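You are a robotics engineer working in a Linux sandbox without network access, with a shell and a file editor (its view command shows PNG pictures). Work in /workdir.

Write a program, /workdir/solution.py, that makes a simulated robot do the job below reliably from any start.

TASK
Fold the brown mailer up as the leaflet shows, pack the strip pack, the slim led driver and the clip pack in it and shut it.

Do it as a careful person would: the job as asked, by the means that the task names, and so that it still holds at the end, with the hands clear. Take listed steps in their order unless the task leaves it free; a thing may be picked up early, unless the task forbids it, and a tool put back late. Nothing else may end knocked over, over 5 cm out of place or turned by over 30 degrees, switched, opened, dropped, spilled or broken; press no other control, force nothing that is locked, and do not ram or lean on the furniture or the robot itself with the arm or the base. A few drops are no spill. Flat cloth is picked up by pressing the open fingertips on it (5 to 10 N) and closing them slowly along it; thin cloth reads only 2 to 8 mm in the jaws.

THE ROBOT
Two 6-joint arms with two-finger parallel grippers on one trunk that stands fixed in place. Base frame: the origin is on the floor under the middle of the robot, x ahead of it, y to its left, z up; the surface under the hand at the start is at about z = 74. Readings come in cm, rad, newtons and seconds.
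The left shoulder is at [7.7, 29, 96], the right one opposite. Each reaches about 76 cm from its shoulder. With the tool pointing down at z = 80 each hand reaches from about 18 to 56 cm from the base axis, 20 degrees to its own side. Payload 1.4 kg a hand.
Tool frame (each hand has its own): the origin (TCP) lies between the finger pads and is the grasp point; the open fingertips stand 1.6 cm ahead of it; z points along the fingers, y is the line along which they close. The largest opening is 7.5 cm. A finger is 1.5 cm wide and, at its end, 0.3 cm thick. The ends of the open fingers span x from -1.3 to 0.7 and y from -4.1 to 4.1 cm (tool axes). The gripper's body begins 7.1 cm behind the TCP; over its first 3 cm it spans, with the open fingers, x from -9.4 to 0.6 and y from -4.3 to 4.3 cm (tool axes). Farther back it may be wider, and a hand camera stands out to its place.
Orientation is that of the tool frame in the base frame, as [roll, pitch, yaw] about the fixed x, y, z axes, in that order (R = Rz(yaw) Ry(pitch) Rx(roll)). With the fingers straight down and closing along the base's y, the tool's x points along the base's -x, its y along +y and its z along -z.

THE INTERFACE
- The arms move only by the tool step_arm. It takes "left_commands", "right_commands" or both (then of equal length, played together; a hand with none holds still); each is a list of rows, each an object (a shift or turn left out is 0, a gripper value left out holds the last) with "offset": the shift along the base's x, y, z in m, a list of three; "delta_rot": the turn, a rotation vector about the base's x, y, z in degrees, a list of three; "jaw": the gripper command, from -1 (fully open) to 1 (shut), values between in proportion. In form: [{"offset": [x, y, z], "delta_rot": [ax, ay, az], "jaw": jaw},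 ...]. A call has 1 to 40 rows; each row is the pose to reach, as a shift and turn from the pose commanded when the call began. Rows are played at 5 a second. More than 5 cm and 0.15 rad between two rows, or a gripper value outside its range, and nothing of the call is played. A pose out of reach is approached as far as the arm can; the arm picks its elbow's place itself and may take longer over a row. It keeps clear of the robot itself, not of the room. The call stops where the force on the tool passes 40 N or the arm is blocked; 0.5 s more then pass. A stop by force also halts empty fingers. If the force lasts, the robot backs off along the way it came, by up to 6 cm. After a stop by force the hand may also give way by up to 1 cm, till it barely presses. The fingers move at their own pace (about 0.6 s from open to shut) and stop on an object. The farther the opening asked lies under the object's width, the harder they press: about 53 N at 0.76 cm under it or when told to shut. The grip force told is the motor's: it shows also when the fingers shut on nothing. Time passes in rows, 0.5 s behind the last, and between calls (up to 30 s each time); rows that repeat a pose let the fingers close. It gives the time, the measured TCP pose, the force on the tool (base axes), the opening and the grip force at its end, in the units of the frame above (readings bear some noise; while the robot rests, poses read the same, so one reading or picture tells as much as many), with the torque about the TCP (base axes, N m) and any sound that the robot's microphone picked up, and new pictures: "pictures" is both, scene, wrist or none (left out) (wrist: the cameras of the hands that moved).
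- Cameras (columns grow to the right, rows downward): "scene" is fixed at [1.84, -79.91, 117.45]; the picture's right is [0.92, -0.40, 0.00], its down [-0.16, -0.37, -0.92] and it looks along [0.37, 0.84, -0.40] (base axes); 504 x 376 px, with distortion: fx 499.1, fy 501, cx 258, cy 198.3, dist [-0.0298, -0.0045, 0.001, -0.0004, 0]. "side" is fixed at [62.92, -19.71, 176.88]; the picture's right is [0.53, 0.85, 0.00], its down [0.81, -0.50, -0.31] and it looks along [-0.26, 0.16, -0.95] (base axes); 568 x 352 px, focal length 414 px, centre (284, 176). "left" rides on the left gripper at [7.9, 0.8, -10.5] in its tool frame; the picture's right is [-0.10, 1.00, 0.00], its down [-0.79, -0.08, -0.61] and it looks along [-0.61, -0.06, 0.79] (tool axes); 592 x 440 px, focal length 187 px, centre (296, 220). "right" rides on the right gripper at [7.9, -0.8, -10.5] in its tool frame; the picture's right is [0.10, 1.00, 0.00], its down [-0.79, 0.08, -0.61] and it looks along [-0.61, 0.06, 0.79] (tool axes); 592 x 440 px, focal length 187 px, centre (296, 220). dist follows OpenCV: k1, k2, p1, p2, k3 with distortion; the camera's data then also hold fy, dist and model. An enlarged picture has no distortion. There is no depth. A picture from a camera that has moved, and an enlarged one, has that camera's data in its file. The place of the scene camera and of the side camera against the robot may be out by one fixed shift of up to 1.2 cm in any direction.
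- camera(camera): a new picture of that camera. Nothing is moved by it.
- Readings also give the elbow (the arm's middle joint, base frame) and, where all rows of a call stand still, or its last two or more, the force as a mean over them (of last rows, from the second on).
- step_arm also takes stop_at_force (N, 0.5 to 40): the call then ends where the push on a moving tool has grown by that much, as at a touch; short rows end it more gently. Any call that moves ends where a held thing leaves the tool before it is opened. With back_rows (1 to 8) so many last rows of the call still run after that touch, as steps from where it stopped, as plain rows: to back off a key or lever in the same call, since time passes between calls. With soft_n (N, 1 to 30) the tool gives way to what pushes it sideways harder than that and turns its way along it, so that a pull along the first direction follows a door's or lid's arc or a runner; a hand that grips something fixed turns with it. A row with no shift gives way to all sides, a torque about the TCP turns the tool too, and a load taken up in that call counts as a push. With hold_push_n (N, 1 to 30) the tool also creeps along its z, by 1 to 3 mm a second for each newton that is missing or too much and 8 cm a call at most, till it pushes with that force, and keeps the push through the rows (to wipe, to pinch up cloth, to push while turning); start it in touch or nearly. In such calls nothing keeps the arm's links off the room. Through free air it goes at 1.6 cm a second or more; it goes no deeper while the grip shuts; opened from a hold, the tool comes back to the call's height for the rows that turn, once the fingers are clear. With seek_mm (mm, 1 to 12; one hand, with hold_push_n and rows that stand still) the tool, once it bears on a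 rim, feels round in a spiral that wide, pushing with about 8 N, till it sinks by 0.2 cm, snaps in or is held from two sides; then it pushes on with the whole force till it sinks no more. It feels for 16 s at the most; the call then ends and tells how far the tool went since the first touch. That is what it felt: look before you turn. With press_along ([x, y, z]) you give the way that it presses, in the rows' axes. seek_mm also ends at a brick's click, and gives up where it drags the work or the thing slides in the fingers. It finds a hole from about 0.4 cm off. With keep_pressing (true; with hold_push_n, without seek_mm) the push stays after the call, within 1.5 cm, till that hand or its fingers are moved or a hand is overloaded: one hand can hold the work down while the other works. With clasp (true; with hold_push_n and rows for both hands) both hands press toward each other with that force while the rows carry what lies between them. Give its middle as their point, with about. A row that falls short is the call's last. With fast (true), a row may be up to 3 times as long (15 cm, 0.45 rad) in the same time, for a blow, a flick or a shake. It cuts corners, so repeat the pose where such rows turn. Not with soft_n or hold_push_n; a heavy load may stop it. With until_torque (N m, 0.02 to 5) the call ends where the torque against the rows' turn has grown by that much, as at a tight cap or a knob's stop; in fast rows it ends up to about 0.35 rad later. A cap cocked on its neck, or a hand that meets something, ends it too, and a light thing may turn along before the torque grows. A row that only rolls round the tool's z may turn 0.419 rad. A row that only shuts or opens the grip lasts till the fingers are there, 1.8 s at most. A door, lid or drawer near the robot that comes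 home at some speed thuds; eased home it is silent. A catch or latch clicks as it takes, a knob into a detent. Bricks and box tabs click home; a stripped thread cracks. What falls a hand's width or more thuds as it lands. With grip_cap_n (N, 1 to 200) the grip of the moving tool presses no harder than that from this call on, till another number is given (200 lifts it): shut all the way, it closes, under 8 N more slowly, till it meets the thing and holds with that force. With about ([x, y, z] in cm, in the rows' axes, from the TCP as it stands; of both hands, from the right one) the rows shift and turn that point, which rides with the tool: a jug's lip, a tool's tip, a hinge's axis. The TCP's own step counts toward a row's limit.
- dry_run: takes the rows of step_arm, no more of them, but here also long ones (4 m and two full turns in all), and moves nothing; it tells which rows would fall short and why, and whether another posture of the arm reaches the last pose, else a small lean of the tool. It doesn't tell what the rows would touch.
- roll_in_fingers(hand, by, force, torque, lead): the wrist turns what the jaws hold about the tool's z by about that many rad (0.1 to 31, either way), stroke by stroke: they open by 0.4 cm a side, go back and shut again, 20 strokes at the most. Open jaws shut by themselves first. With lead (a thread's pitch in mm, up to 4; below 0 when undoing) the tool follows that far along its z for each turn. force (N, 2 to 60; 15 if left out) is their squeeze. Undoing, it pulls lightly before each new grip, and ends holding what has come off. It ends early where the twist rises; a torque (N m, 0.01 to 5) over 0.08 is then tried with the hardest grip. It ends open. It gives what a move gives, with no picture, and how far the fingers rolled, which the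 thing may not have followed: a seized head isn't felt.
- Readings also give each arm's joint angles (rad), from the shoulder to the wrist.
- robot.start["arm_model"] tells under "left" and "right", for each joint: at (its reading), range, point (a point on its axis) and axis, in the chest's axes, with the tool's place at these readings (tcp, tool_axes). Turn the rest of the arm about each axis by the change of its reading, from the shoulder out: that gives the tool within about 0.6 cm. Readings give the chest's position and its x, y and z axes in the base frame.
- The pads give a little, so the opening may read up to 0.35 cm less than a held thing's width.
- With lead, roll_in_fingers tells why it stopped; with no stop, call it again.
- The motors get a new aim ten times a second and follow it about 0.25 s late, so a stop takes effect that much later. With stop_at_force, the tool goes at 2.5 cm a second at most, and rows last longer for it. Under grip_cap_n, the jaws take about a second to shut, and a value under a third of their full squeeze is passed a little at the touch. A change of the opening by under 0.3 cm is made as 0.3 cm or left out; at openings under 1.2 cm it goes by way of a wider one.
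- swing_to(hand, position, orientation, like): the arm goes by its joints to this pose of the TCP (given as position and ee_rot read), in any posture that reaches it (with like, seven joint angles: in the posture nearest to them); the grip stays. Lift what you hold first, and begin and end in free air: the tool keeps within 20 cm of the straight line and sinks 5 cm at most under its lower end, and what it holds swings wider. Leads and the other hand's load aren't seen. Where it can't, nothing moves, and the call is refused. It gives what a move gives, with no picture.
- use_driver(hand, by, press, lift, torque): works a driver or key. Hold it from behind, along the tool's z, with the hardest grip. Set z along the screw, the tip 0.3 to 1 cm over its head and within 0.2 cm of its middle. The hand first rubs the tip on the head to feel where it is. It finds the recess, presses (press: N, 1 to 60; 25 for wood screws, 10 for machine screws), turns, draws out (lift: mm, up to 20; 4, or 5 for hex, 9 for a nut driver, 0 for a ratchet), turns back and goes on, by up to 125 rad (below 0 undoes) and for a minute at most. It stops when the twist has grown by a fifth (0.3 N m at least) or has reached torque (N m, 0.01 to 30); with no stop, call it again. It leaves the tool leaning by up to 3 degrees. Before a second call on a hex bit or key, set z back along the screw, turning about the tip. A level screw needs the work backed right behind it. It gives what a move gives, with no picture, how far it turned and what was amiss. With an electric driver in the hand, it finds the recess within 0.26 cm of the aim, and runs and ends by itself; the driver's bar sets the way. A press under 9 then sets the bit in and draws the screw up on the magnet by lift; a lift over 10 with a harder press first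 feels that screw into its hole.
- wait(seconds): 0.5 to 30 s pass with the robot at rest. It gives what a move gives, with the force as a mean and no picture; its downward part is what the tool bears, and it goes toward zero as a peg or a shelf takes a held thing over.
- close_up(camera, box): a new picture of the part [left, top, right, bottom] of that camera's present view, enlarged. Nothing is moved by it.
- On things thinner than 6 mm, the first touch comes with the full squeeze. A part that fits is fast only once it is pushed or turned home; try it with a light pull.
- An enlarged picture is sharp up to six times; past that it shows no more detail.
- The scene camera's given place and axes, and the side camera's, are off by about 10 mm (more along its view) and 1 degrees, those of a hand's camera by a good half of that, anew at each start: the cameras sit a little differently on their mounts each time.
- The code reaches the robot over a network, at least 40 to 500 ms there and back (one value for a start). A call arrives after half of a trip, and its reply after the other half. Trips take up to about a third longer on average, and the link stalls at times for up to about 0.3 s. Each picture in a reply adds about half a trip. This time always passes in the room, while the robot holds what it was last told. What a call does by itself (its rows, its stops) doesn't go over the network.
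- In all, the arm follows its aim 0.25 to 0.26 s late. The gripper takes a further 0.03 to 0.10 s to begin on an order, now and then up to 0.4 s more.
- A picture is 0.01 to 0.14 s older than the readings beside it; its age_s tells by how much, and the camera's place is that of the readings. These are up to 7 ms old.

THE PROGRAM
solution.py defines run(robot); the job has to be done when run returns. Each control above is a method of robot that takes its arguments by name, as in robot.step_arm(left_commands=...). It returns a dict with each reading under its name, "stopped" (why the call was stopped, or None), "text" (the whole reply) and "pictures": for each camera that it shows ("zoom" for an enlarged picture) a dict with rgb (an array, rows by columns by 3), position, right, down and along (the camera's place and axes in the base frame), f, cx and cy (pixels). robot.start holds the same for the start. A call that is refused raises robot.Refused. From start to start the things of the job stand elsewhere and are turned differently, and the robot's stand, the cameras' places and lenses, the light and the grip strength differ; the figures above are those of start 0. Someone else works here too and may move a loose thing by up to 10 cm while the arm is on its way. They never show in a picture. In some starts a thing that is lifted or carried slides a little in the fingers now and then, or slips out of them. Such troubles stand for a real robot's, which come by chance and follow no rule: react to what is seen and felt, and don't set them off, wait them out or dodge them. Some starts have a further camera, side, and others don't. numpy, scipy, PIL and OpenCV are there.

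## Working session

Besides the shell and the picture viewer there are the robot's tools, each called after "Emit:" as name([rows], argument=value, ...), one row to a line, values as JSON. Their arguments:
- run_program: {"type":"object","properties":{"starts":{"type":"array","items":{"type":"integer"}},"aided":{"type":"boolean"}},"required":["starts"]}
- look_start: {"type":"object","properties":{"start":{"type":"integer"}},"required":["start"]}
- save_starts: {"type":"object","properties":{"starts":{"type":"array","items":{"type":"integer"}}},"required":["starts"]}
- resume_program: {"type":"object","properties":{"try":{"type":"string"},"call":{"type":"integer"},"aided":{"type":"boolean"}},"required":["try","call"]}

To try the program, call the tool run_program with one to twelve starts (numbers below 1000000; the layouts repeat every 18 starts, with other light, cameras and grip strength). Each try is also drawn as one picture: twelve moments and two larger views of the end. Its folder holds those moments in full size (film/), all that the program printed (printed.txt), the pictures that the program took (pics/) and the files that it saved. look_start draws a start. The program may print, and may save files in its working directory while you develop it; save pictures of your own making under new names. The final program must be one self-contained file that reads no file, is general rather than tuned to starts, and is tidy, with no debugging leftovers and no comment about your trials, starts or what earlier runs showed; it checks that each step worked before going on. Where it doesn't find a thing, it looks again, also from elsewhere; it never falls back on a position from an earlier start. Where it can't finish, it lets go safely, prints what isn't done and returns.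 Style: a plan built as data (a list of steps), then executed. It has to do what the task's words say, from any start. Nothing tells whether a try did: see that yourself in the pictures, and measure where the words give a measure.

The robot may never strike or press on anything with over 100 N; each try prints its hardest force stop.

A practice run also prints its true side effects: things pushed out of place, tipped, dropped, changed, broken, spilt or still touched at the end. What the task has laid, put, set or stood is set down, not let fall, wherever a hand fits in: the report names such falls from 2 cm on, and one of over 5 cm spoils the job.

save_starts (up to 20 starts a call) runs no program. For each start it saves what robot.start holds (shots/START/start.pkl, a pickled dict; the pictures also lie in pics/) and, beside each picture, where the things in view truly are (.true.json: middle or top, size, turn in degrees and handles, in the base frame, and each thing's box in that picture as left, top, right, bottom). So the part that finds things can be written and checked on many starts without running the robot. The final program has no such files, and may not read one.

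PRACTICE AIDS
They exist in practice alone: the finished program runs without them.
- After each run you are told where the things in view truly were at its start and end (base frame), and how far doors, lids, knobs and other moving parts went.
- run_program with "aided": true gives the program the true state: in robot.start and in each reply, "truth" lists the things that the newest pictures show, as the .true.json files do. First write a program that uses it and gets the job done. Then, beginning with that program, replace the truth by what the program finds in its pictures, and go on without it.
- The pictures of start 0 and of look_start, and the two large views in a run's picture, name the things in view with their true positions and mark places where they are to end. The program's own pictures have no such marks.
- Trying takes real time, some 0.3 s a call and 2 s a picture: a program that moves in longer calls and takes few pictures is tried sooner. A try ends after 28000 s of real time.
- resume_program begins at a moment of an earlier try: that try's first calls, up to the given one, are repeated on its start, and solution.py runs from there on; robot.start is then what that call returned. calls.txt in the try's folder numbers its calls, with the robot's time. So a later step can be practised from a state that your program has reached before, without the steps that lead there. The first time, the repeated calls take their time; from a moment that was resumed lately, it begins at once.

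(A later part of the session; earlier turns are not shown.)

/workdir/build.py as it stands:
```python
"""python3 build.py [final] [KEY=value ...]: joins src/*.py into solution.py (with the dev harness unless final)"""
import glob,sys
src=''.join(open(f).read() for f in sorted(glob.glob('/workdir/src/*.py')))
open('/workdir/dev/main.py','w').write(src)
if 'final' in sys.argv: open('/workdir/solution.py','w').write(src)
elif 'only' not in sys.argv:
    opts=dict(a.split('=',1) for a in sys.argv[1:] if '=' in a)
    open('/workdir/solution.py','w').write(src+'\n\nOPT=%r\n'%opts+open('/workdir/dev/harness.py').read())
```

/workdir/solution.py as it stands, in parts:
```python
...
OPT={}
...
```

Emit:
run_program(starts=[148078,46,604411,377250,820937,513666,99321,245809], aided=true)

```text
start 148078: the program ran to its end; ended at 775 s after 415 calls; force stops 0; side effects: none; picture: runs/109_start148078/film.png
truly, at the start (base frame, cm): brown mailer middle [35.2, 0.4, 74.1], turned -97.0 degrees; strip pack middle [47.4, -32.2, 74.8], turned 11.0 degrees; brown mailer inside top [35.6, 0.4, 74.3], turned -97.0 degrees; slim led driver middle [47.4, 36.3, 74.9], turned 14.0 degrees; clip pack middle [45.1, 49.2, 74.8], turned -107.0 degrees; brown mailer front wall middle [26.1, 1.5, 74.1], turned to 0.0 degrees (shut 90.0, open 0.0); brown mailer right front ear middle [24.8, -10.6, 74.1], turned to -0.0 degrees (shut 90.0, open 0.0); brown mailer right outer wall middle [33.7, -12.7, 74.1], turned to -0.0 degrees (shut 90.0, open 0.0); brown mailer left front ear middle [27.6, 13.5, 74.1], turned to -0.0 degrees (shut 90.0, open 0.0); brown mailer right wall top middle [33.3, -16.4, 74.1], turned to 0.0 degrees (shut 90.0, open 0.0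); brown mailer back wall middle [44.5, -0.7, 74.1], turned to -0.0 degrees (shut 90.0, open 0.0); brown mailer left outer wall middle [36.8, 13.5, 74.1], turned to -0.0 degrees (shut 90.0, open 0.0); brown mailer right inner wall middle [32.9, -20.0, 74.1], turned to 0.0 degrees (shut 90.0, open 0.0); brown mailer right back ear middle [42.9, -12.7, 74.1], turned to 0.0 degrees (shut 90.0, open 0.0); brown mailer left wall top middle [37.2, 17.2, 74.1], turned to 0.0 degrees (shut 90.0, open 0.0); brown mailer left inner wall middle [37.6, 20.8, 74.1], turned to 0.0 degrees (shut 90.0, open 0.0)
truly, at the end (base frame, cm): brown mailer middle [41.2, 0.2, 74.1], turned -88.0 degrees; strip pack middle [38.0, 0.3, 75.1], turned 93.0 degrees; slim led driver middle [43.9, 2.5, 75.2], turned -86.0 degrees; clip pack middle [43.4, -4.3, 75.1], turned -178.0 degrees; brown mailer left wall top middle [40.8, 9.8, 80.8], turned to 90.5 degrees (shut 90.0, open 0.0); brown mailer right wall top middle [41.5, -9.3, 80.8], turned to 91.7 degrees (shut 90.0, open 0.0); brown mailer left front ear middle [37.5, 9.6, 77.4], turned to 89.5 degrees (shut 90.0, open 0.0); brown mailer right front ear middle [38.2, -9.4, 77.4], turned to 89.5 degrees (shut 90.0, open 0.0); brown mailer left outer wall middle [40.8, 10.1, 77.5], turned to 89.6 degrees (shut 90.0, open 0.0); brown mailer right outer wall middle [41.6, -9.6, 77.5], turned to 89.6 degrees (shut 90.0, open 0.0); brown mailer left lid wing middle [40.9, 8.5, 78.2], turned to 99.8 degrees (shut 90.0, open 0.0); brown mailer left inner wall middle [40.8, 9.4, 77.5], turned to 88.8 degrees (shut 90.0, open 0.0); brown mailer right lid wing middle [41.6, -7.9, 78.2], turned to 103.0 degrees (shut 90.0, open 0.0); brown mailer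 right inner wall middle [41.5, -8.9, 77.5], turned to 87.6 degrees (shut 90.0, open 0.0); brown mailer left back ear middle [44.0, 9.9, 77.3], turned to 89.5 degrees (shut 90.0, open 0.0); brown mailer right back ear middle [44.7, -9.1, 77.3], turned to 89.5 degrees (shut 90.0, open 0.0)
truly, parts that move: brown mailer front wall turns from 90 (shut) to 0 (open) degrees: 0 at the start, 0 to 92.5 on the way, 89.2 at the end; brown mailer right front ear turns from 90 (shut) to 0 (open) degrees: -0 at the start, -0 to 172 on the way, 89.5 at the end; brown mailer right outer wall turns from 90 (shut) to 0 (open) degrees: -0 at the start, -0.2 to 90.4 on the way, 89.6 at the end; brown mailer left front ear turns from 90 (shut) to 0 (open) degrees: -0 at the start, -0 to 172 on the way, 89.5 at the end; brown mailer right wall top turns from 90 (shut) to 0 (open) degrees: 0 at the start, 0 to 99.5 on the way, 91.7 at the end; brown mailer back wall turns from 90 (shut) to 0 (open) degrees: -0 at the start, -0.1 to 162 on the way, 91.1 at the end; brown mailer left outer wall turns from 90 (shut) to 0 (open) degrees: -0 at the start, -0 to 90.4 on the way, 89.6 at the end; brown mailer right inner wall turns from 90 (shut) to 0 (open) degrees: 0 at the start, 0 to 109.6 on the way, 87.6 at the end

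start 46: the program ran to its end; ended at 719 s after 382 calls; force stops 0; side effects: none; picture: runs/109_start46/film.png
truly, at the start (base frame, cm): brown mailer middle [35.2, 0.4, 74.1], turned -97.0 degrees; strip pack middle [47.4, -32.2, 74.8], turned 11.0 degrees; brown mailer inside top [35.6, 0.4, 74.3], turned -97.0 degrees; slim led driver middle [47.4, 36.3, 74.9], turned 14.0 degrees; clip pack middle [45.1, 49.2, 74.8], turned -107.0 degrees; brown mailer front wall middle [26.1, 1.5, 74.1], turned to 0.0 degrees (shut 90.0, open 0.0); brown mailer right front ear middle [24.8, -10.6, 74.1], turned to -0.0 degrees (shut 90.0, open 0.0); brown mailer left inner wall middle [37.6, 20.8, 74.1], turned to 0.0 degrees (shut 90.0, open 0.0); brown mailer right outer wall middle [33.7, -12.7, 74.1], turned to -0.0 degrees (shut 90.0, open 0.0); brown mailer left wall top middle [37.2, 17.2, 74.1], turned to 0.0 degrees (shut 90.0, open 0.0); brown mailer right wall top middle [33.3, -16.4, 74.1], turned to 0.0 degrees (shut 90.0, open 0.0); brown mailer left front ear middle [27.6, 13.5, 74.1], turned to -0.0 degrees (shut 90.0, open 0.0); brown mailer left outer wall middle [36.8, 13.5, 74.1], turned to -0.0 degrees (shut 90.0, open 0.0); brown mailer back wall middle [44.5, -0.7, 74.1], turned to -0.0 degrees (shut 90.0, open 0.0); brown mailer right inner wall middle [32.9, -20.0, 74.1], turned to 0.0 degrees (shut 90.0, open 0.0); brown mailer right back ear middle [42.9, -12.7, 74.1], turned to 0.0 degrees (shut 90.0, open 0.0)
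truly, at the end (base frame, cm): brown mailer middle [40.8, 0.1, 74.1], turned -88.0 degrees; strip pack middle [37.5, -0.1, 75.1], turned 94.0 degrees; brown mailer inside top [41.2, 0.2, 74.3], turned -88.0 degrees; slim led driver middle [43.8, 2.5, 75.2], turned -85.0 degrees; clip pack middle [43.2, -4.4, 75.1], turned -180.0 degrees; brown mailer left wall top middle [40.4, 9.7, 80.8], turned to 93.2 degrees (shut 90.0, open 0.0); brown mailer right wall top middle [41.1, -9.4, 80.8], turned to 91.5 degrees (shut 90.0, open 0.0); brown mailer left front ear middle [37.1, 9.5, 77.4], turned to 89.5 degrees (shut 90.0, open 0.0); brown mailer right front ear middle [37.8, -9.5, 77.4], turned to 89.5 degrees (shut 90.0, open 0.0); brown mailer left outer wall middle [40.4, 10.0, 77.5], turned to 89.6 degrees (shut 90.0, open 0.0); brown mailer right outer wall middle [41.1, -9.7, 77.5], turned to 89.6 degrees (shut 90.0, open 0.0); brown mailer left lid wing middle [40.6, 8.4, 78.2], turned to 100.2 degrees (shut 90.0, open 0.0); brown mailer left inner wall middle [40.5, 9.3, 77.5], turned to 86.2 degrees (shut 90.0, open 0.0); brown mailer right lid wing middle [41.2, -8.0, 78.2], turned to 103.0 degrees (shut 90.0, open 0.0); brown mailer right inner wall middle [41.1, -9.0, 77.5], turned to 87.9 degrees (shut 90.0, open 0.0); brown mailer left back ear middle [43.6, 9.8, 77.3], turned to 89.5 degrees (shut 90.0, open 0.0)
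truly, parts that move: brown mailer front wall turns from 90 (shut) to 0 (open) degrees: 0 at the start, 0 to 89.5 on the way, 89.2 at the end; brown mailer right front ear turns from 90 (shut) to 0 (open) degrees: -0 at the start, -0 to 172 on the way, 89.5 at the end; brown mailer left inner wall turns from 90 (shut) to 0 (open) degrees: 0 at the start, 0 to 102.4 on the way, 86.2 at the end; brown mailer right outer wall turns from 90 (shut) to 0 (open) degrees: -0 at the start, -0.1 to 90.4 on the way, 89.6 at the end; brown mailer left wall top turns from 90 (shut) to 0 (open) degrees: 0 at the start, 0 to 99.7 on the way, 93.2 at the end; brown mailer right wall top turns from 90 (shut) to 0 (open) degrees: 0 at the start, 0 to 98.3 on the way, 91.5 at the end; brown mailer left front ear turns from 90 (shut) to 0 (open) degrees: -0 at the start, -0 to 172 on the way, 89.5 at the end; brown mailer left outer wall turns from 90 (shut) to 0 (open) degrees: -0 at the start, -0 to 90.4 on the way, 89.6 at the end

start 604411: the program ran to its end; ended at 706 s after 418 calls; force stops 0; side effects: none; picture: runs/109_start604411/film.png
truly, at the start (base frame, cm): brown mailer middle [30.9, 9.4, 74.1], turned -126.0 degrees; strip pack middle [27.1, -32.0, 74.8], turned 3.0 degrees; brown mailer inside top [31.2, 9.2, 74.3], turned -126.0 degrees; slim led driver middle [29.3, 38.0, 74.9], turned 173.0 degrees; clip pack middle [48.8, 40.5, 74.8], turned 0.0 degrees; brown mailer right outer wall middle [23.1, -1.3, 74.1], turned to -0.0 degrees (shut 90.0, open 0.0); brown mailer left front ear middle [30.6, 24.6, 74.1], turned to -0.0 degrees (shut 90.0, open 0.0); brown mailer right back ear middle [31.2, -5.7, 74.1], turned to 0.0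 degrees (shut 90.0, open 0.0); brown mailer right wall top middle [21.0, -4.3, 74.1], turned to 0.0 degrees (shut 90.0, open 0.0); brown mailer right inner wall middle [18.9, -7.2, 74.1], turned to 0.0 degrees (shut 90.0, open 0.0); brown mailer back wall middle [38.4, 4.0, 74.1], turned to -0.0 degrees (shut 90.0, open 0.0); brown mailer right front ear middle [16.4, 4.9, 74.1], turned to -0.0 degrees (shut 90.0, open 0.0); brown mailer left outer wall middle [38.6, 20.1, 74.1], turned to -0.0 degrees (shut 90.0, open 0.0); brown mailer left wall top middle [40.8, 23.1, 74.1], turned to 0.0 degrees (shut 90.0, open 0.0); brown mailer front wall middle [23.4, 14.8, 74.1], turned to 0.0 degrees (shut 90.0, open 0.0); brown mailer left inner wall middle [42.9, 26.1, 74.1], turned to 0.0 degrees (shut 90.0, open 0.0)
truly, at the end (base frame, cm): brown mailer middle [41.5, -0.6, 74.1], turned -88.0 degrees; strip pack middle [38.4, -1.1, 75.1], turned 95.0 degrees; brown mailer inside top [41.9, -0.6, 74.3], turned -88.0 degrees; slim led driver middle [44.5, 1.7, 75.2], turned 93.0 degrees; clip pack middle [44.0, -5.1, 75.1], turned 2.0 degrees; brown mailer right wall top middle [41.8, -10.1, 80.8], turned to 91.0 degrees (shut 90.0, open 0.0); brown mailer left wall top middle [41.3, 8.9, 80.8], turned to 91.7 degrees (shut 90.0, open 0.0); brown mailer right front ear middle [38.5, -10.2, 77.4], turned to 89.5 degrees (shut 90.0, open 0.0); brown mailer left front ear middle [38.0, 8.8, 77.4], turned to 89.5 degrees (shut 90.0, open 0.0); brown mailer right outer wall middle [41.8, -10.4, 77.5], turned to 89.6 degrees (shut 90.0, open 0.0); brown mailer left outer wall middle [41.3, 9.3, 77.5], turned to 89.6 degrees (shut 90.0, open 0.0); brown mailer left lid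 wing middle [41.4, 7.7, 78.2], turned to 99.1 degrees (shut 90.0, open 0.0); brown mailer right lid wing middle [41.9, -8.7, 78.2], turned to 102.9 degrees (shut 90.0, open 0.0); brown mailer right inner wall middle [41.8, -9.7, 77.5], turned to 88.4 degrees (shut 90.0, open 0.0); brown mailer left inner wall middle [41.3, 8.5, 77.5], turned to 87.7 degrees (shut 90.0, open 0.0); brown mailer right back ear middle [45.0, -10.0, 77.3], turned to 89.5 degrees (shut 90.0, open 0.0)
truly, parts that move: brown mailer right outer wall turns from 90 (shut) to 0 (open) degrees: -0 at the start, -0.1 to 90.4 on the way, 89.6 at the end; brown mailer left front ear turns from 90 (shut) to 0 (open) degrees: -0 at the start, -0 to 172 on the way, 89.5 at the end; brown mailer right back ear turns from 90 (shut) to 0 (open) degrees: 0 at the start, -79 to 172 on the way, 89.5 at the end; brown mailer right wall top turns from 90 (shut) to 0 (open) degrees: 0 at the start, 0 to 99.4 on the way, 91 at the end; brown mailer right inner wall turns from 90 (shut) to 0 (open) degrees: 0 at the start, 0 to 103.1 on the way, 88.4 at the end; brown mailer back wall turns from 90 (shut) to 0 (open) degrees: -0 at the start, -0 to 162.2 on the way, 91.1 at the end; brown mailer right front ear turns from 90 (shut) to 0 (open) degrees: -0 at the start, -0 to 172 on the way, 89.5 at the end; brown mailer left outer wall turns from 90 (shut) to 0 (open) degrees: -0 at the start, -0 to 90.4 on the way, 89.6 at the end

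start 377250: the program ran to its end; ended at 780 s after 457 calls; force stops 0; side effects: none; picture: runs/109_start377250/film.png
truly, at the start (base frame, cm): brown mailer middle [30.6, -8.9, 74.1], turned -106.0 degrees; strip pack middle [37.5, -42.5, 74.8], turned -47.0 degrees; brown mailer inside top [31.0, -9.0, 74.3], turned -106.0 degrees; slim led driver middle [20.6, 14.5, 74.9], turned -75.0 degrees; clip pack middle [43.7, 28.5, 74.8], turned -21.0 degrees; brown mailer left wall top middle [35.4, 7.3, 74.1], turned to 0.0 degrees (shut 90.0, open 0.0); brown mailer left inner wall middle [36.5, 10.8, 74.1], turned to 0.0 degrees (shut 90.0, open 0.0); brown mailer right back ear middle [35.9, -23.1, 74.1], turned to 0.0 degrees (shut 90.0, open 0.0); brown mailer back wall middle [39.5, -11.5, 74.1], turned to -0.0 degrees (shut 90.0, open 0.0); brown mailer left outer wall middle [34.4, 3.7, 74.1], turned to -0.0 degrees (shut 90.0, open 0.0); brown mailer left front ear middle [25.3, 5.3, 74.1], turned to -0.0 degrees (shut 90.0, open 0.0); brown mailer right outer wall middle [26.9, -21.6, 74.1], turned to -0.0 degrees (shut 90.0, open 0.0); brown mailer right lid wing middle [45.1, -24.9, 74.1], turned to 0.0 degrees (shut 90.0, open 0.0); brown mailer right wall top middle [25.8, -25.1, 74.1], turned to 0.0 degrees (shut 90.0, open 0.0); brown mailer lid middle [48.2, -14.1, 74.1], turned to -0.0 degrees (shut 90.0, open 0.0); brown mailer left back ear middle [42.8, 0.1, 74.1], turned to 0.0 degrees (shut 90.0, open 0.0)
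truly, at the end (base frame, cm): brown mailer middle [41.4, -0.4, 74.1], turned -89.0 degrees; strip pack middle [38.6, -0.8, 75.1], turned 93.0 degrees; brown mailer inside top [41.8, -0.4, 74.3], turned -89.0 degrees; slim led driver middle [44.5, 1.8, 75.2], turned -88.0 degrees; brown mailer right wall top middle [41.5, -9.9, 80.8], turned to 92.0 degrees (shut 90.0, open 0.0); brown mailer left wall top middle [41.3, 9.1, 80.8], turned to 92.6 degrees (shut 90.0, open 0.0); brown mailer right front ear middle [38.2, -10.0, 77.4], turned to 89.5 degrees (shut 90.0, open 0.0); brown mailer left front ear middle [38.0, 9.1, 77.4], turned to 89.5 degrees (shut 90.0, open 0.0); brown mailer right outer wall middle [41.5, -10.3, 77.5], turned to 89.6 degrees (shut 90.0, open 0.0); brown mailer left outer wall middle [41.3, 9.4, 77.5], turned to 89.6 degrees (shut 90.0, open 0.0); brown mailer left lid wing middle [41.4, 7.9, 78.2], turned to 99.2 degrees (shut 90.0, open 0.0); brown mailer right lid wing middle [41.6, -8.6, 78.2], turned to 102.9 degrees (shut 90.0, open 0.0); brown mailer right inner wall middle [41.5, -9.6, 77.5], turned to 87.4 degrees (shut 90.0, open 0.0); brown mailer left inner wall middle [41.3, 8.7, 77.5], turned to 86.8 degrees (shut 90.0, open 0.0); brown mailer left back ear middle [44.5, 9.1, 77.3], turned to 89.5 degrees (shut 90.0, open 0.0); brown mailer right back ear middle [44.7, -9.9, 77.3], turned to 89.5 degrees (shut 90.0, open 0.0)
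truly, parts that move: brown mailer left wall top turns from 90 (shut) to 0 (open) degrees: 0 at the start, 0 to 99.6 on the way, 92.6 at the end; brown mailer left inner wall turns from 90 (shut) to 0 (open) degrees: 0 at the start, 0 to 104.4 on the way, 86.8 at the end; brown mailer right back ear turns from 90 (shut) to 0 (open) degrees: 0 at the start, -79.4 to 170.6 on the way, 89.5 at the end; brown mailer back wall turns from 90 (shut) to 0 (open) degrees: -0 at the start, -0 to 161.9 on the way, 91.1 at the end; brown mailer left outer wall turns from 90 (shut) to 0 (open) degrees: -0 at the start, -0 to 90.4 on the way, 89.6 at the end; brown mailer left front ear turns from 90 (shut) to 0 (open) degrees: -0 at the start, -0 to 172 on the way, 89.5 at the end; brown mailer right outer wall turns from 90 (shut) to 0 (open) degrees: -0 at the start, -0.1 to 90.4 on the way, 89.6 at the end; brown mailer right lid wing turns from 90 (shut) to 0 (open) degrees: 0 at the start, 0 to 172 on the way, 102.9 at the end

start 820937: the program ran to its end; ended at 778 s after 446 calls; force stops 0; side effects: none; picture: runs/109_start820937/film.png
truly, at the start (base frame, cm): brown mailer middle [44.4, -2.1, 74.1], turned -95.0 degrees; strip pack middle [66.2, -40.0, 74.8], turned -24.0 degrees; brown mailer inside top [44.8, -2.2, 74.3], turned -95.0 degrees; slim led driver middle [58.8, 32.2, 74.9], turned 102.0 degrees; clip pack middle [37.5, 28.7, 74.8], turned 4.0 degrees; brown mailer left front ear middle [36.3, 10.7, 74.1], turned to -0.0 degrees (shut 90.0, open 0.0); brown mailer left inner wall middle [46.1, 18.3, 74.1], turned to 0.0 degrees (shut 90.0, open 0.0); brown mailer left wall top middle [45.8, 14.7, 74.1], turned to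 0.0 degrees (shut 90.0, open 0.0); brown mailer left outer wall middle [45.5, 11.0, 74.1], turned to -0.0 degrees (shut 90.0, open 0.0); brown mailer right front ear middle [34.2, -13.4, 74.1], turned to -0.0 degrees (shut 90.0, open 0.0); brown mailer right outer wall middle [43.2, -15.3, 74.1], turned to -0.0 degrees (shut 90.0, open 0.0); brown mailer right wall top middle [42.9, -18.9, 74.1], turned to 0.0 degrees (shut 90.0, open 0.0); brown mailer front wall middle [35.2, -1.3, 74.1], turned to 0.0 degrees (shut 90.0, open 0.0); brown mailer right inner wall middle [42.6, -22.6, 74.1], turned to 0.0 degrees (shut 90.0, open 0.0); brown mailer left back ear middle [54.5, 9.2, 74.1], turned to 0.0 degrees (shut 90.0, open 0.0); brown mailer right back ear middle [52.4, -15.0, 74.1], turned to 0.0 degrees (shut 90.0, open 0.0)
truly, at the end (base frame, cm): brown mailer middle [40.6, 0.7, 74.1], turned -89.0 degrees; strip pack middle [37.5, 0.7, 75.1], turned 92.0 degrees; brown mailer inside top [41.0, 0.7, 74.3], turned -89.0 degrees; slim led driver middle [43.8, 3.1, 75.2], turned -86.0 degrees; brown mailer right wall top middle [40.8, -8.8, 80.8], turned to 91.9 degrees (shut 90.0, open 0.0); brown mailer left wall top middle [40.4, 10.2, 80.8], turned to 91.7 degrees (shut 90.0, open 0.0); brown mailer left front ear middle [37.1, 10.1, 77.4], turned to 89.5 degrees (shut 90.0, open 0.0); brown mailer right front ear middle [37.5, -8.9, 77.4], turned to 89.5 degrees (shut 90.0, open 0.0); brown mailer left outer wall middle [40.4, 10.5, 77.5], turned to 89.6 degrees (shut 90.0, open 0.0); brown mailer right outer wall middle [40.9, -9.2, 77.5], turned to 89.6 degrees (shut 90.0, open 0.0); brown mailer left lid wing middle [40.5, 9.0, 78.2], turned to 99.3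 degrees (shut 90.0, open 0.0); brown mailer right lid wing middle [40.9, -7.5, 78.2], turned to 103.0 degrees (shut 90.0, open 0.0); brown mailer left inner wall middle [40.4, 9.8, 77.5], turned to 87.7 degrees (shut 90.0, open 0.0); brown mailer right inner wall middle [40.8, -8.5, 77.5], turned to 87.5 degrees (shut 90.0, open 0.0); brown mailer right back ear middle [44.0, -8.7, 77.3], turned to 89.5 degrees (shut 90.0, open 0.0); brown mailer left back ear middle [43.6, 10.3, 77.3], turned to 89.5 degrees (shut 90.0, open 0.0)
truly, parts that move: brown mailer left front ear turns from 90 (shut) to 0 (open) degrees: -0 at the start, -0 to 172 on the way, 89.5 at the end; brown mailer left inner wall turns from 90 (shut) to 0 (open) degrees: 0 at the start, -0.1 to 108.3 on the way, 87.7 at the end; brown mailer left wall top turns from 90 (shut) to 0 (open) degrees: 0 at the start, -0.1 to 99.6 on the way, 91.7 at the end; brown mailer left outer wall turns from 90 (shut) to 0 (open) degrees: -0 at the start, -0 to 90.4 on the way, 89.6 at the end; brown mailer right front ear turns from 90 (shut) to 0 (open) degrees: -0 at the start, -0 to 172 on the way, 89.5 at the end; brown mailer right outer wall turns from 90 (shut) to 0 (open) degrees: -0 at the start, -0 to 90.4 on the way, 89.6 at the end; brown mailer right wall top turns from 90 (shut) to 0 (open) degrees: 0 at the start, 0 to 99.6 on the way, 91.9 at the end; brown mailer front wall turns from 90 (shut) to 0 (open) degrees: 0 at the start, 0 to 89.5 on the way, 89.2 at the end

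start 513666: the program ran to its end; ended at 869 s after 421 calls; force stops 0; side effects: none; picture: runs/109_start513666/film.png
truly, at the start (base frame, cm): brown mailer middle [33.6, -1.9, 74.1], turned -111.0 degrees; strip pack middle [27.7, -34.5, 74.8], turned 35.0 degrees; brown mailer inside top [34.0, -2.0, 74.3], turned -111.0 degrees; slim led driver middle [47.9, 38.7, 74.9], turned -11.0 degrees; clip pack middle [51.9, 13.1, 74.8], turned -64.0 degrees; brown mailer right outer wall middle [28.9, -14.2, 74.1], turned to -0.0 degrees (shut 90.0, open 0.0); brown mailer right wall top middle [27.6, -17.7, 74.1], turned to 0.0 degrees (shut 90.0, open 0.0); brown mailer right back ear middle [37.8, -16.4, 74.1], turned to 0.0 degrees (shut 90.0, open 0.0); brown mailer right inner wall middle [26.3, -21.1, 74.1], turned to 0.0 degrees (shut 90.0, open 0.0); brown mailer right front ear middle [20.8, -10.0, 74.1], turned to -0.0 degrees (shut 90.0, open 0.0); brown mailer back wall middle [42.2, -5.2, 74.1], turned to -0.0 degrees (shut 90.0, open 0.0); brown mailer front wall middle [25.0, 1.4, 74.1], turned to 0.0 degrees (shut 90.0, open 0.0); brown mailer right lid wing middle [46.8, -18.8, 74.1], turned to 0.0 degrees (shut 90.0, open 0.0); brown mailer lid middle [50.7, -8.4, 74.1], turned to -0.0 degrees (shut 90.0, open 0.0); brown mailer left outer wall middle [38.3, 10.5, 74.1], turned to -0.0 degrees (shut 90.0, open 0.0); brown mailer left back ear middle [46.4, 6.2, 74.1], turned to 0.0 degrees (shut 90.0, open 0.0)
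truly, at the end (base frame, cm): brown mailer middle [40.9, -0.7, 74.1], turned -88.0 degrees; strip pack middle [37.7, -1.0, 75.1], turned 93.0 degrees; brown mailer inside top [41.3, -0.7, 74.3], turned -88.0 degrees; slim led driver middle [44.0, 1.7, 75.2], turned -87.0 degrees; clip pack middle [43.5, -5.1, 75.1], turned 3.0 degrees; brown mailer left wall top middle [40.6, 8.8, 80.8], turned to 91.7 degrees (shut 90.0, open 0.0); brown mailer right wall top middle [41.2, -10.2, 80.8], turned to 92.2 degrees (shut 90.0, open 0.0); brown mailer left front ear middle [37.3, 8.7, 77.4], turned to 89.5 degrees (shut 90.0, open 0.0); brown mailer right front ear middle [37.9, -10.3, 77.4], turned to 89.5 degrees (shut 90.0, open 0.0); brown mailer left outer wall middle [40.6, 9.2, 77.5], turned to 89.6 degrees (shut 90.0, open 0.0); brown mailer right outer wall middle [41.2, -10.5, 77.5], turned to 89.6 degrees (shut 90.0, open 0.0); brown mailer left lid wing middle [40.7, 7.6, 78.2], turned to 100.5 degrees (shut 90.0, open 0.0); brown mailer left inner wall middle [40.6, 8.4, 77.5], turned to 87.6 degrees (shut 90.0, open 0.0); brown mailer right lid wing middle [41.2, -8.8, 78.2], turned to 103.0 degrees (shut 90.0, open 0.0); brown mailer right inner wall middle [41.2, -9.8, 77.5], turned to 87.2 degrees (shut 90.0, open 0.0); brown mailer left back ear middle [43.8, 8.9, 77.3], turned to 89.5 degrees (shut 90.0, open 0.0)
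truly, parts that move: brown mailer right outer wall turns from 90 (shut) to 0 (open) degrees: -0 at the start, -0.1 to 90.4 on the way, 89.6 at the end; brown mailer right wall top turns from 90 (shut) to 0 (open) degrees: 0 at the start, 0 to 98.2 on the way, 92.2 at the end; brown mailer right back ear turns from 90 (shut) to 0 (open) degrees: 0 at the start, -79.2 to 172 on the way, 89.5 at the end; brown mailer right inner wall turns from 90 (shut) to 0 (open) degrees: 0 at the start, 0 to 99.2 on the way, 87.2 at the end; brown mailer right front ear turns from 90 (shut) to 0 (open) degrees: -0 at the start, -0 to 172 on the way, 89.5 at the end; brown mailer back wall turns from 90 (shut) to 0 (open) degrees: -0 at the start, -0 to 161.5 on the way, 91.1 at the end; brown mailer front wall turns from 90 (shut) to 0 (open) degrees: 0 at the start, 0 to 90.8 on the way, 89.2 at the end; brown mailer right lid wing turns from 90 (shut) to 0 (open) degrees: 0 at the start, 0 to 172 on the way, 103 at the end

start 99321: the program ran to its end; ended at 745 s after 458 calls; force stops 0; side effects: none; picture: runs/109_start99321/film.png
truly, at the start (base frame, cm): brown mailer middle [32.9, -2.9, 74.1], turned -103.0 degrees; strip pack middle [31.5, -38.4, 74.8], turned 74.0 degrees; brown mailer inside top [33.3, -3.0, 74.3], turned -103.0 degrees; slim led driver middle [28.6, 34.2, 74.9], turned 127.0 degrees; clip pack middle [53.6, 17.9, 74.8], turned 3.0 degrees; brown mailer left inner wall middle [37.7, 17.1, 74.1], turned to 0.0 degrees (shut 90.0, open 0.0); brown mailer left wall top middle [36.8, 13.5, 74.1], turned to 0.0 degrees (shut 90.0, open 0.0); brown mailer right outer wall middle [29.9, -15.7, 74.1], turned to -0.0 degrees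 (shut 90.0, open 0.0); brown mailer left outer wall middle [36.0, 10.0, 74.1], turned to -0.0 degrees (shut 90.0, open 0.0); brown mailer right back ear middle [39.0, -16.8, 74.1], turned to 0.0 degrees (shut 90.0, open 0.0); brown mailer right wall top middle [29.0, -19.3, 74.1], turned to 0.0 degrees (shut 90.0, open 0.0); brown mailer left front ear middle [26.9, 11.0, 74.1], turned to -0.0 degrees (shut 90.0, open 0.0); brown mailer back wall middle [41.9, -5.0, 74.1], turned to -0.0 degrees (shut 90.0, open 0.0); brown mailer right front ear middle [21.2, -12.6, 74.1], turned to -0.0 degrees (shut 90.0, open 0.0); brown mailer front wall middle [24.0, -0.7, 74.1], turned to 0.0 degrees (shut 90.0, open 0.0); brown mailer right inner wall middle [28.2, -22.8, 74.1], turned to 0.0 degrees (shut 90.0, open 0.0)
truly, at the end (base frame, cm): brown mailer middle [39.4, 0.7, 74.1], turned -88.0 degrees; strip pack middle [36.2, 0.5, 75.1], turned -87.0 degrees; brown mailer inside top [39.8, 0.8, 74.3], turned -88.0 degrees; slim led driver middle [42.1, 3.2, 75.2], turned 95.0 degrees; clip pack middle [41.7, -3.6, 75.1], turned 2.0 degrees; brown mailer left wall top middle [39.2, 10.3, 80.8], turned to 90.8 degrees (shut 90.0, open 0.0); brown mailer right wall top middle [39.7, -8.8, 80.8], turned to 90.8 degrees (shut 90.0, open 0.0); brown mailer left front ear middle [35.9, 10.2, 77.4], turned to 89.5 degrees (shut 90.0, open 0.0); brown mailer right front ear middle [36.4, -8.8, 77.4], turned to 89.5 degrees (shut 90.0, open 0.0); brown mailer left outer wall middle [39.2, 10.6, 77.5], turned to 89.6 degrees (shut 90.0, open 0.0); brown mailer left lid wing middle [39.3, 9.0, 78.2], turned to 99.3 degrees (shut 90.0, open 0.0); brown mailer left inner wall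 middle [39.2, 9.9, 77.5], turned to 88.6 degrees (shut 90.0, open 0.0); brown mailer right outer wall middle [39.7, -9.1, 77.5], turned to 89.6 degrees (shut 90.0, open 0.0); brown mailer right lid wing middle [39.7, -7.4, 78.2], turned to 102.9 degrees (shut 90.0, open 0.0); brown mailer right inner wall middle [39.7, -8.4, 77.5], turned to 88.6 degrees (shut 90.0, open 0.0); brown mailer left back ear middle [42.4, 10.3, 77.3], turned to 89.5 degrees (shut 90.0, open 0.0)
truly, parts that move: brown mailer left inner wall turns from 90 (shut) to 0 (open) degrees: 0 at the start, 0 to 110.6 on the way, 88.6 at the end; brown mailer left wall top turns from 90 (shut) to 0 (open) degrees: 0 at the start, 0 to 99.6 on the way, 90.8 at the end; brown mailer right outer wall turns from 90 (shut) to 0 (open) degrees: -0 at the start, -0.1 to 90.4 on the way, 89.6 at the end; brown mailer left outer wall turns from 90 (shut) to 0 (open) degrees: -0 at the start, -0 to 90.4 on the way, 89.6 at the end; brown mailer right back ear turns from 90 (shut) to 0 (open) degrees: 0 at the start, -79 to 172 on the way, 89.5 at the end; brown mailer right wall top turns from 90 (shut) to 0 (open) degrees: 0 at the start, 0 to 99.6 on the way, 90.8 at the end; brown mailer left front ear turns from 90 (shut) to 0 (open) degrees: -0 at the start, -0 to 172 on the way, 89.5 at the end; brown mailer back wall turns from 90 (shut) to 0 (open) degrees: -0 at the start, -0 to 161.8 on the way, 91.1 at the end

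start 245809: the program ran to its end; ended at 722 s after 427 calls; force stops 0; side effects: none; picture: runs/109_start245809/film.png
truly, at the start (base frame, cm): brown mailer middle [30.1, -14.0, 74.1], turned -104.0 degrees; strip pack middle [37.5, -46.3, 74.8], turned 55.0 degrees; brown mailer inside top [30.5, -14.1, 74.3], turned -104.0 degrees; slim led driver middle [35.8, 26.4, 74.9], turned -6.0 degrees; clip pack middle [61.2, 10.2, 74.8], turned 31.0 degrees; brown mailer left front ear middle [24.1, -0.1, 74.1], turned to -0.0 degrees (shut 90.0, open 0.0); brown mailer right back ear middle [36.1, -28.0, 74.1], turned to 0.0 degrees (shut 90.0, open 0.0); brown mailer left wall top middle [34.1, 2.4, 74.1], turned to 0.0 degrees (shut 90.0, open 0.0); brown mailer left outer wall middle [33.2, -1.2, 74.1], turned to -0.0 degrees (shut 90.0, open 0.0); brown mailer right outer wall middle [27.0, -26.8, 74.1], turned to -0.0 degrees (shut 90.0, open 0.0); brown mailer left inner wall middle [35.0, 5.9, 74.1], turned to 0.0 degrees (shut 90.0, open 0.0); brown mailer back wall middle [39.1, -16.2, 74.1], turned to -0.0 degrees (shut 90.0, open 0.0); brown mailer right wall top middle [26.1, -30.4, 74.1], turned to 0.0 degrees (shut 90.0, open 0.0); brown mailer right inner wall middle [25.3, -34.0, 74.1], turned to 0.0 degrees (shut 90.0, open 0.0); brown mailer right lid wing middle [45.3, -29.2, 74.1], turned to 0.0 degrees (shut 90.0, open 0.0); brown mailer right front ear middle [18.4, -23.7, 74.1], turned to -0.0 degrees (shut 90.0, open 0.0)
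truly, at the end (base frame, cm): brown mailer middle [40.3, 1.0, 74.1], turned -89.0 degrees; strip pack middle [37.4, 0.7, 75.1], turned 93.0 degrees; brown mailer inside top [40.7, 1.0, 74.3], turned -89.0 degrees; slim led driver middle [43.4, 3.4, 75.2], turned -87.0 degrees; clip pack middle [42.6, -3.4, 75.1], turned 2.0 degrees; brown mailer left wall top middle [40.1, 10.5, 80.8], turned to 91.8 degrees (shut 90.0, open 0.0); brown mailer right wall top middle [40.5, -8.5, 80.8], turned to 91.2 degrees (shut 90.0, open 0.0); brown mailer left front ear middle [36.8, 10.4, 77.4], turned to 89.5 degrees (shut 90.0, open 0.0); brown mailer right front ear middle [37.2, -8.6, 77.4], turned to 89.5 degrees (shut 90.0, open 0.0); brown mailer left outer wall middle [40.1, 10.8, 77.5], turned to 89.6 degrees (shut 90.0, open 0.0); brown mailer right outer wall middle [40.5, -8.9, 77.5], turned to 89.6 degrees (shut 90.0, open 0.0); brown mailer left lid wing middle [40.2, 9.3, 78.2], turned to 99.2 degrees (shut 90.0, open 0.0); brown mailer left inner wall middle [40.1, 10.1, 77.5], turned to 87.5 degrees (shut 90.0, open 0.0); brown mailer right lid wing middle [40.6, -7.1, 78.2], turned to 102.9 degrees (shut 90.0, open 0.0); brown mailer right inner wall middle [40.5, -8.1, 77.5], turned to 88.1 degrees (shut 90.0, open 0.0); brown mailer left back ear middle [43.3, 10.6, 77.3], turned to 89.5 degrees (shut 90.0, open 0.0)
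truly, parts that move: brown mailer left front ear turns from 90 (shut) to 0 (open) degrees: -0 at the start, -0 to 172 on the way, 89.5 at the end; brown mailer right back ear turns from 90 (shut) to 0 (open) degrees: 0 at the start, -79.7 to 172 on the way, 89.5 at the end; brown mailer left wall top turns from 90 (shut) to 0 (open) degrees: 0 at the start, 0 to 99.2 on the way, 91.8 at the end; brown mailer left outer wall turns from 90 (shut) to 0 (open) degrees: -0 at the start, -0 to 90.4 on the way, 89.6 at the end; brown mailer right outer wall turns from 90 (shut) to 0 (open) degrees: -0 at the start, -0.1 to 90.4 on the way, 89.6 at the end; brown mailer left inner wall turns from 90 (shut) to 0 (open) degrees: 0 at the start, 0 to 99 on the way, 87.5 at the end; brown mailer back wall turns from 90 (shut) to 0 (open) degrees: -0 at the start, -0 to 161.9 on the way, 91.1 at the end; brown mailer right wall top turns from 90 (shut) to 0 (open) degrees: 0 at the start, 0 to 99.5 on the way, 91.2 at the end
```

```bash
cd /workdir && rm -rf /tmp/src_109 && cp -r src /tmp/src_109; ./R 109; ./M 109 | head -30; grep -h "out of reach" runs/109_*/log.txt | grep step_arm | cut -c1-200
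```

```text
find the things            usual 11;  109/377250:15
set the slim led driver aside usual 20;  109/377250:27
lock the left side         usual 20;  109/99321:34
pack the clip pack         usual 21;  109/148078:36
0.04 raise_back_wall:1160 left j4 n=8 median 0.26 sd 0.13 trunk 26.7
0.05 crease_back_wall:1191/bend:1183 left j6 n=8 median 0.12 sd 0.06 trunk 18.5
0.06 raise_back_wall:1156 left j4 n=8 median 0.21 sd 0.09 trunk 19.7
0.07 raise_front_wall:1215 right j4 n=8 median 0.20 sd 0.08 trunk 25.5
0.07 put_down:1631 left j4 n=6 median 0.54 sd 0.20 trunk 7.5
0.10 fold_wing:1814 left j4 n=8 median 0.22 sd 0.09 trunk 28.0
0.11 crease_back_wall:1191/bend:1183 right j6 n=8 median 0.15 sd 0.02 trunk 18.1
0.12 look_for_blank:799 left j4 n=8 median 0.17 sd 0.02 trunk 21.0
0.13 raise_front_wall:1198 right j6 n=8 median 0.17 sd 0.01 trunk 26.6
```

```bash
cd /workdir && ./F 109_start99321 "lock the left side" "let go of the box" 170 | tail -n +8 | head -36; echo; grep -n "slip\|left the tool" runs/109_start148078/log.txt | tail -3 | cut -c1-200
```

```text
#293 481s squeeze_side:1376 L[-1.0 9.2 1.3] lag[0.3 -0.3 0.2] F[-2 1 6] w1.07 Linner=108 Ltop=70
#294 482s squeeze_side:1378/grip:743 L[-0.9 9.4 1.4] lag[0.4 -0.2 0.3] F[-1 -0 5] w0.89 Linner=111
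#295 483s seat_side:1387 L[-1.0 9.4 1.4] lag[0.4 -0.2 0.3] F[-1 -1 5] w0.89 
#296 485s seat_side:1388 L[-0.9 9.5 1.2] lag[0.4 -0.1 0.8] F[-6 1 24] w0.85 
#297 486s seat_side:1389 L[-1.3 9.8 0.4] lag[0.0 0.2 0.1] F[-2 0 7] w2.96 Linner=109
#298 487s seat_side:1390 L[-1.2 9.6 8.7] lag[-0.2 0.1 -0.3] F[-0 0 -2] w2.96 
#299 489s seat_side:1391 L[-0.7 9.3 8.6] lag[-0.2 0.1 -0.1] F[-1 0 0] w0.00 
  LOOK seat_side:1392 0.2s err[-0.03 -0.04 0.03] 
#302 490s seat_side:1393 L[-0.6 9.3 7.7] lag[-0.1 0.2 -0.0] F[-0 -1 1] w0.00 
#303 491s seat_side:1394/settle:774 L[-0.6 9.2 7.6] lag[-0.2 0.2 -0.1] F[-2 2 0] w0.00 
#304 493s seat_side:1395 L[-0.7 9.4 6.8] lag[-0.3 0.4 1.0] F[-4 2 28] w0.00 
#305 494s seat_side:1397 L[-0.6 9.3 8.9] lag[-0.1 0.1 -0.3] F[1 -1 -2] w0.00 
#306 495s seat_side:1400 L[-1.2 9.7 8.8] lag[-0.2 0.2 -0.2] F[3 -2 -0] w3.00 
#307 497s seat_side:1401 L[-1.4 9.8 1.1] lag[-0.1 0.2 -0.0] F[0 0 1] w3.00 
#308 498s seat_side:1402/grip:743 L[-1.4 9.7 1.0] F[-2 1 2] w0.85 box[-0.0 0.3 0.0] Linner=110
#309 500s seat_side:1387 L[-1.4 9.6 1.0] F[-2 2 2] w0.89 box[-0.0 0.3 0.0] 
   !! #310 step_arm ['heard: click, click']
#310 501s seat_side:1388 L[-1.4 9.8 0.8] lag[-0.1 0.2 0.4] F[-6 3 16] w0.93 Linner=100 Ltop=80
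#311 502s seat_side:1389 L[-1.4 9.8 0.4] lag[-0.1 0.2 0.0] F[-3 2 6] w3.00 Lfe=90
#312 504s seat_side:1390 L[-1.2 9.8 8.9] lag[-0.2 0.3 -0.1] F[-1 -1 -2] w3.00 
#313 505s seat_side:1391 L[-0.7 9.2 8.7] lag[-0.2 0.2 0.0] F[-2 1 0] w0.00 
  LOOK seat_side:1392 0.2s err[-0.03 0.04 0.09] 
#316 506s seat_side:1393 L[-0.8 9.2 7.6] lag[-0.3 0.2 -0.1] F[-4 2 0] w0.00 
#317 507s seat_side:1394/settle:774 L[-0.5 9.0 7.6] lag[-0.3 0.2 -0.1] F[-3 1 1] w0.00 
#318 509s seat_side:1395 L[-0.4 9.0 6.7] lag[-0.2 0.2 0.9] F[-3 0 25] w0.00 Linner=86 Ltop=94
#319 510s seat_side:1397 L[-0.6 9.2 9.0] lag[-0.1 0.2 -0.2] F[2 -2 -2] w0.00 
=== call 320, 511 s: let go of the box

98:   !! #129 step_arm ['stopped in row 11 (left hand): the held thing left the tool; the commanded pose is now the measured one']
207:   !! #248 step_arm ['stopped in row 6 (left hand): the held thing left the tool; the commanded pose is now the measured one']
```

```bash
cd /workdir && python3 build.py final && diff /tmp/solution_106.py solution.py; cp solution.py /tmp/solution_110.py; grep -c "truth\|OPT\|open(" solution.py; tail -3 solution.py; ls runs | sed 's/.*start//' | sort -un | awk '$1>96' | paste -s
```

```text
692c692
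<             elif not stopped and float(short.group(3)) < 2.5 and float(short.group(4)) < 0.12 and hitches < 8:
---
>             elif not stopped and float(short.group(3)) < 3.5 and float(short.group(4)) < 0.12 and hitches < 8:
1215c1215
<     job.move('right', [backed(high_grip(63, 0), 5), shifted(backed(high_grip(63, 0), 5), [-3, 3, 6])], step=2)
---
>     job.move('right', [shifted(high_grip(63, 0), shift) for shift in ([0, 5.5, 1.5], [-4, 7, 6])], step=2)
0
                with suppress(Trouble, robot.Refused):
                    let_go_safely(job, hand)
            return
58813	99321	148078	245809	266341	377250	402977	513666	604411	731204	820937	915550
```

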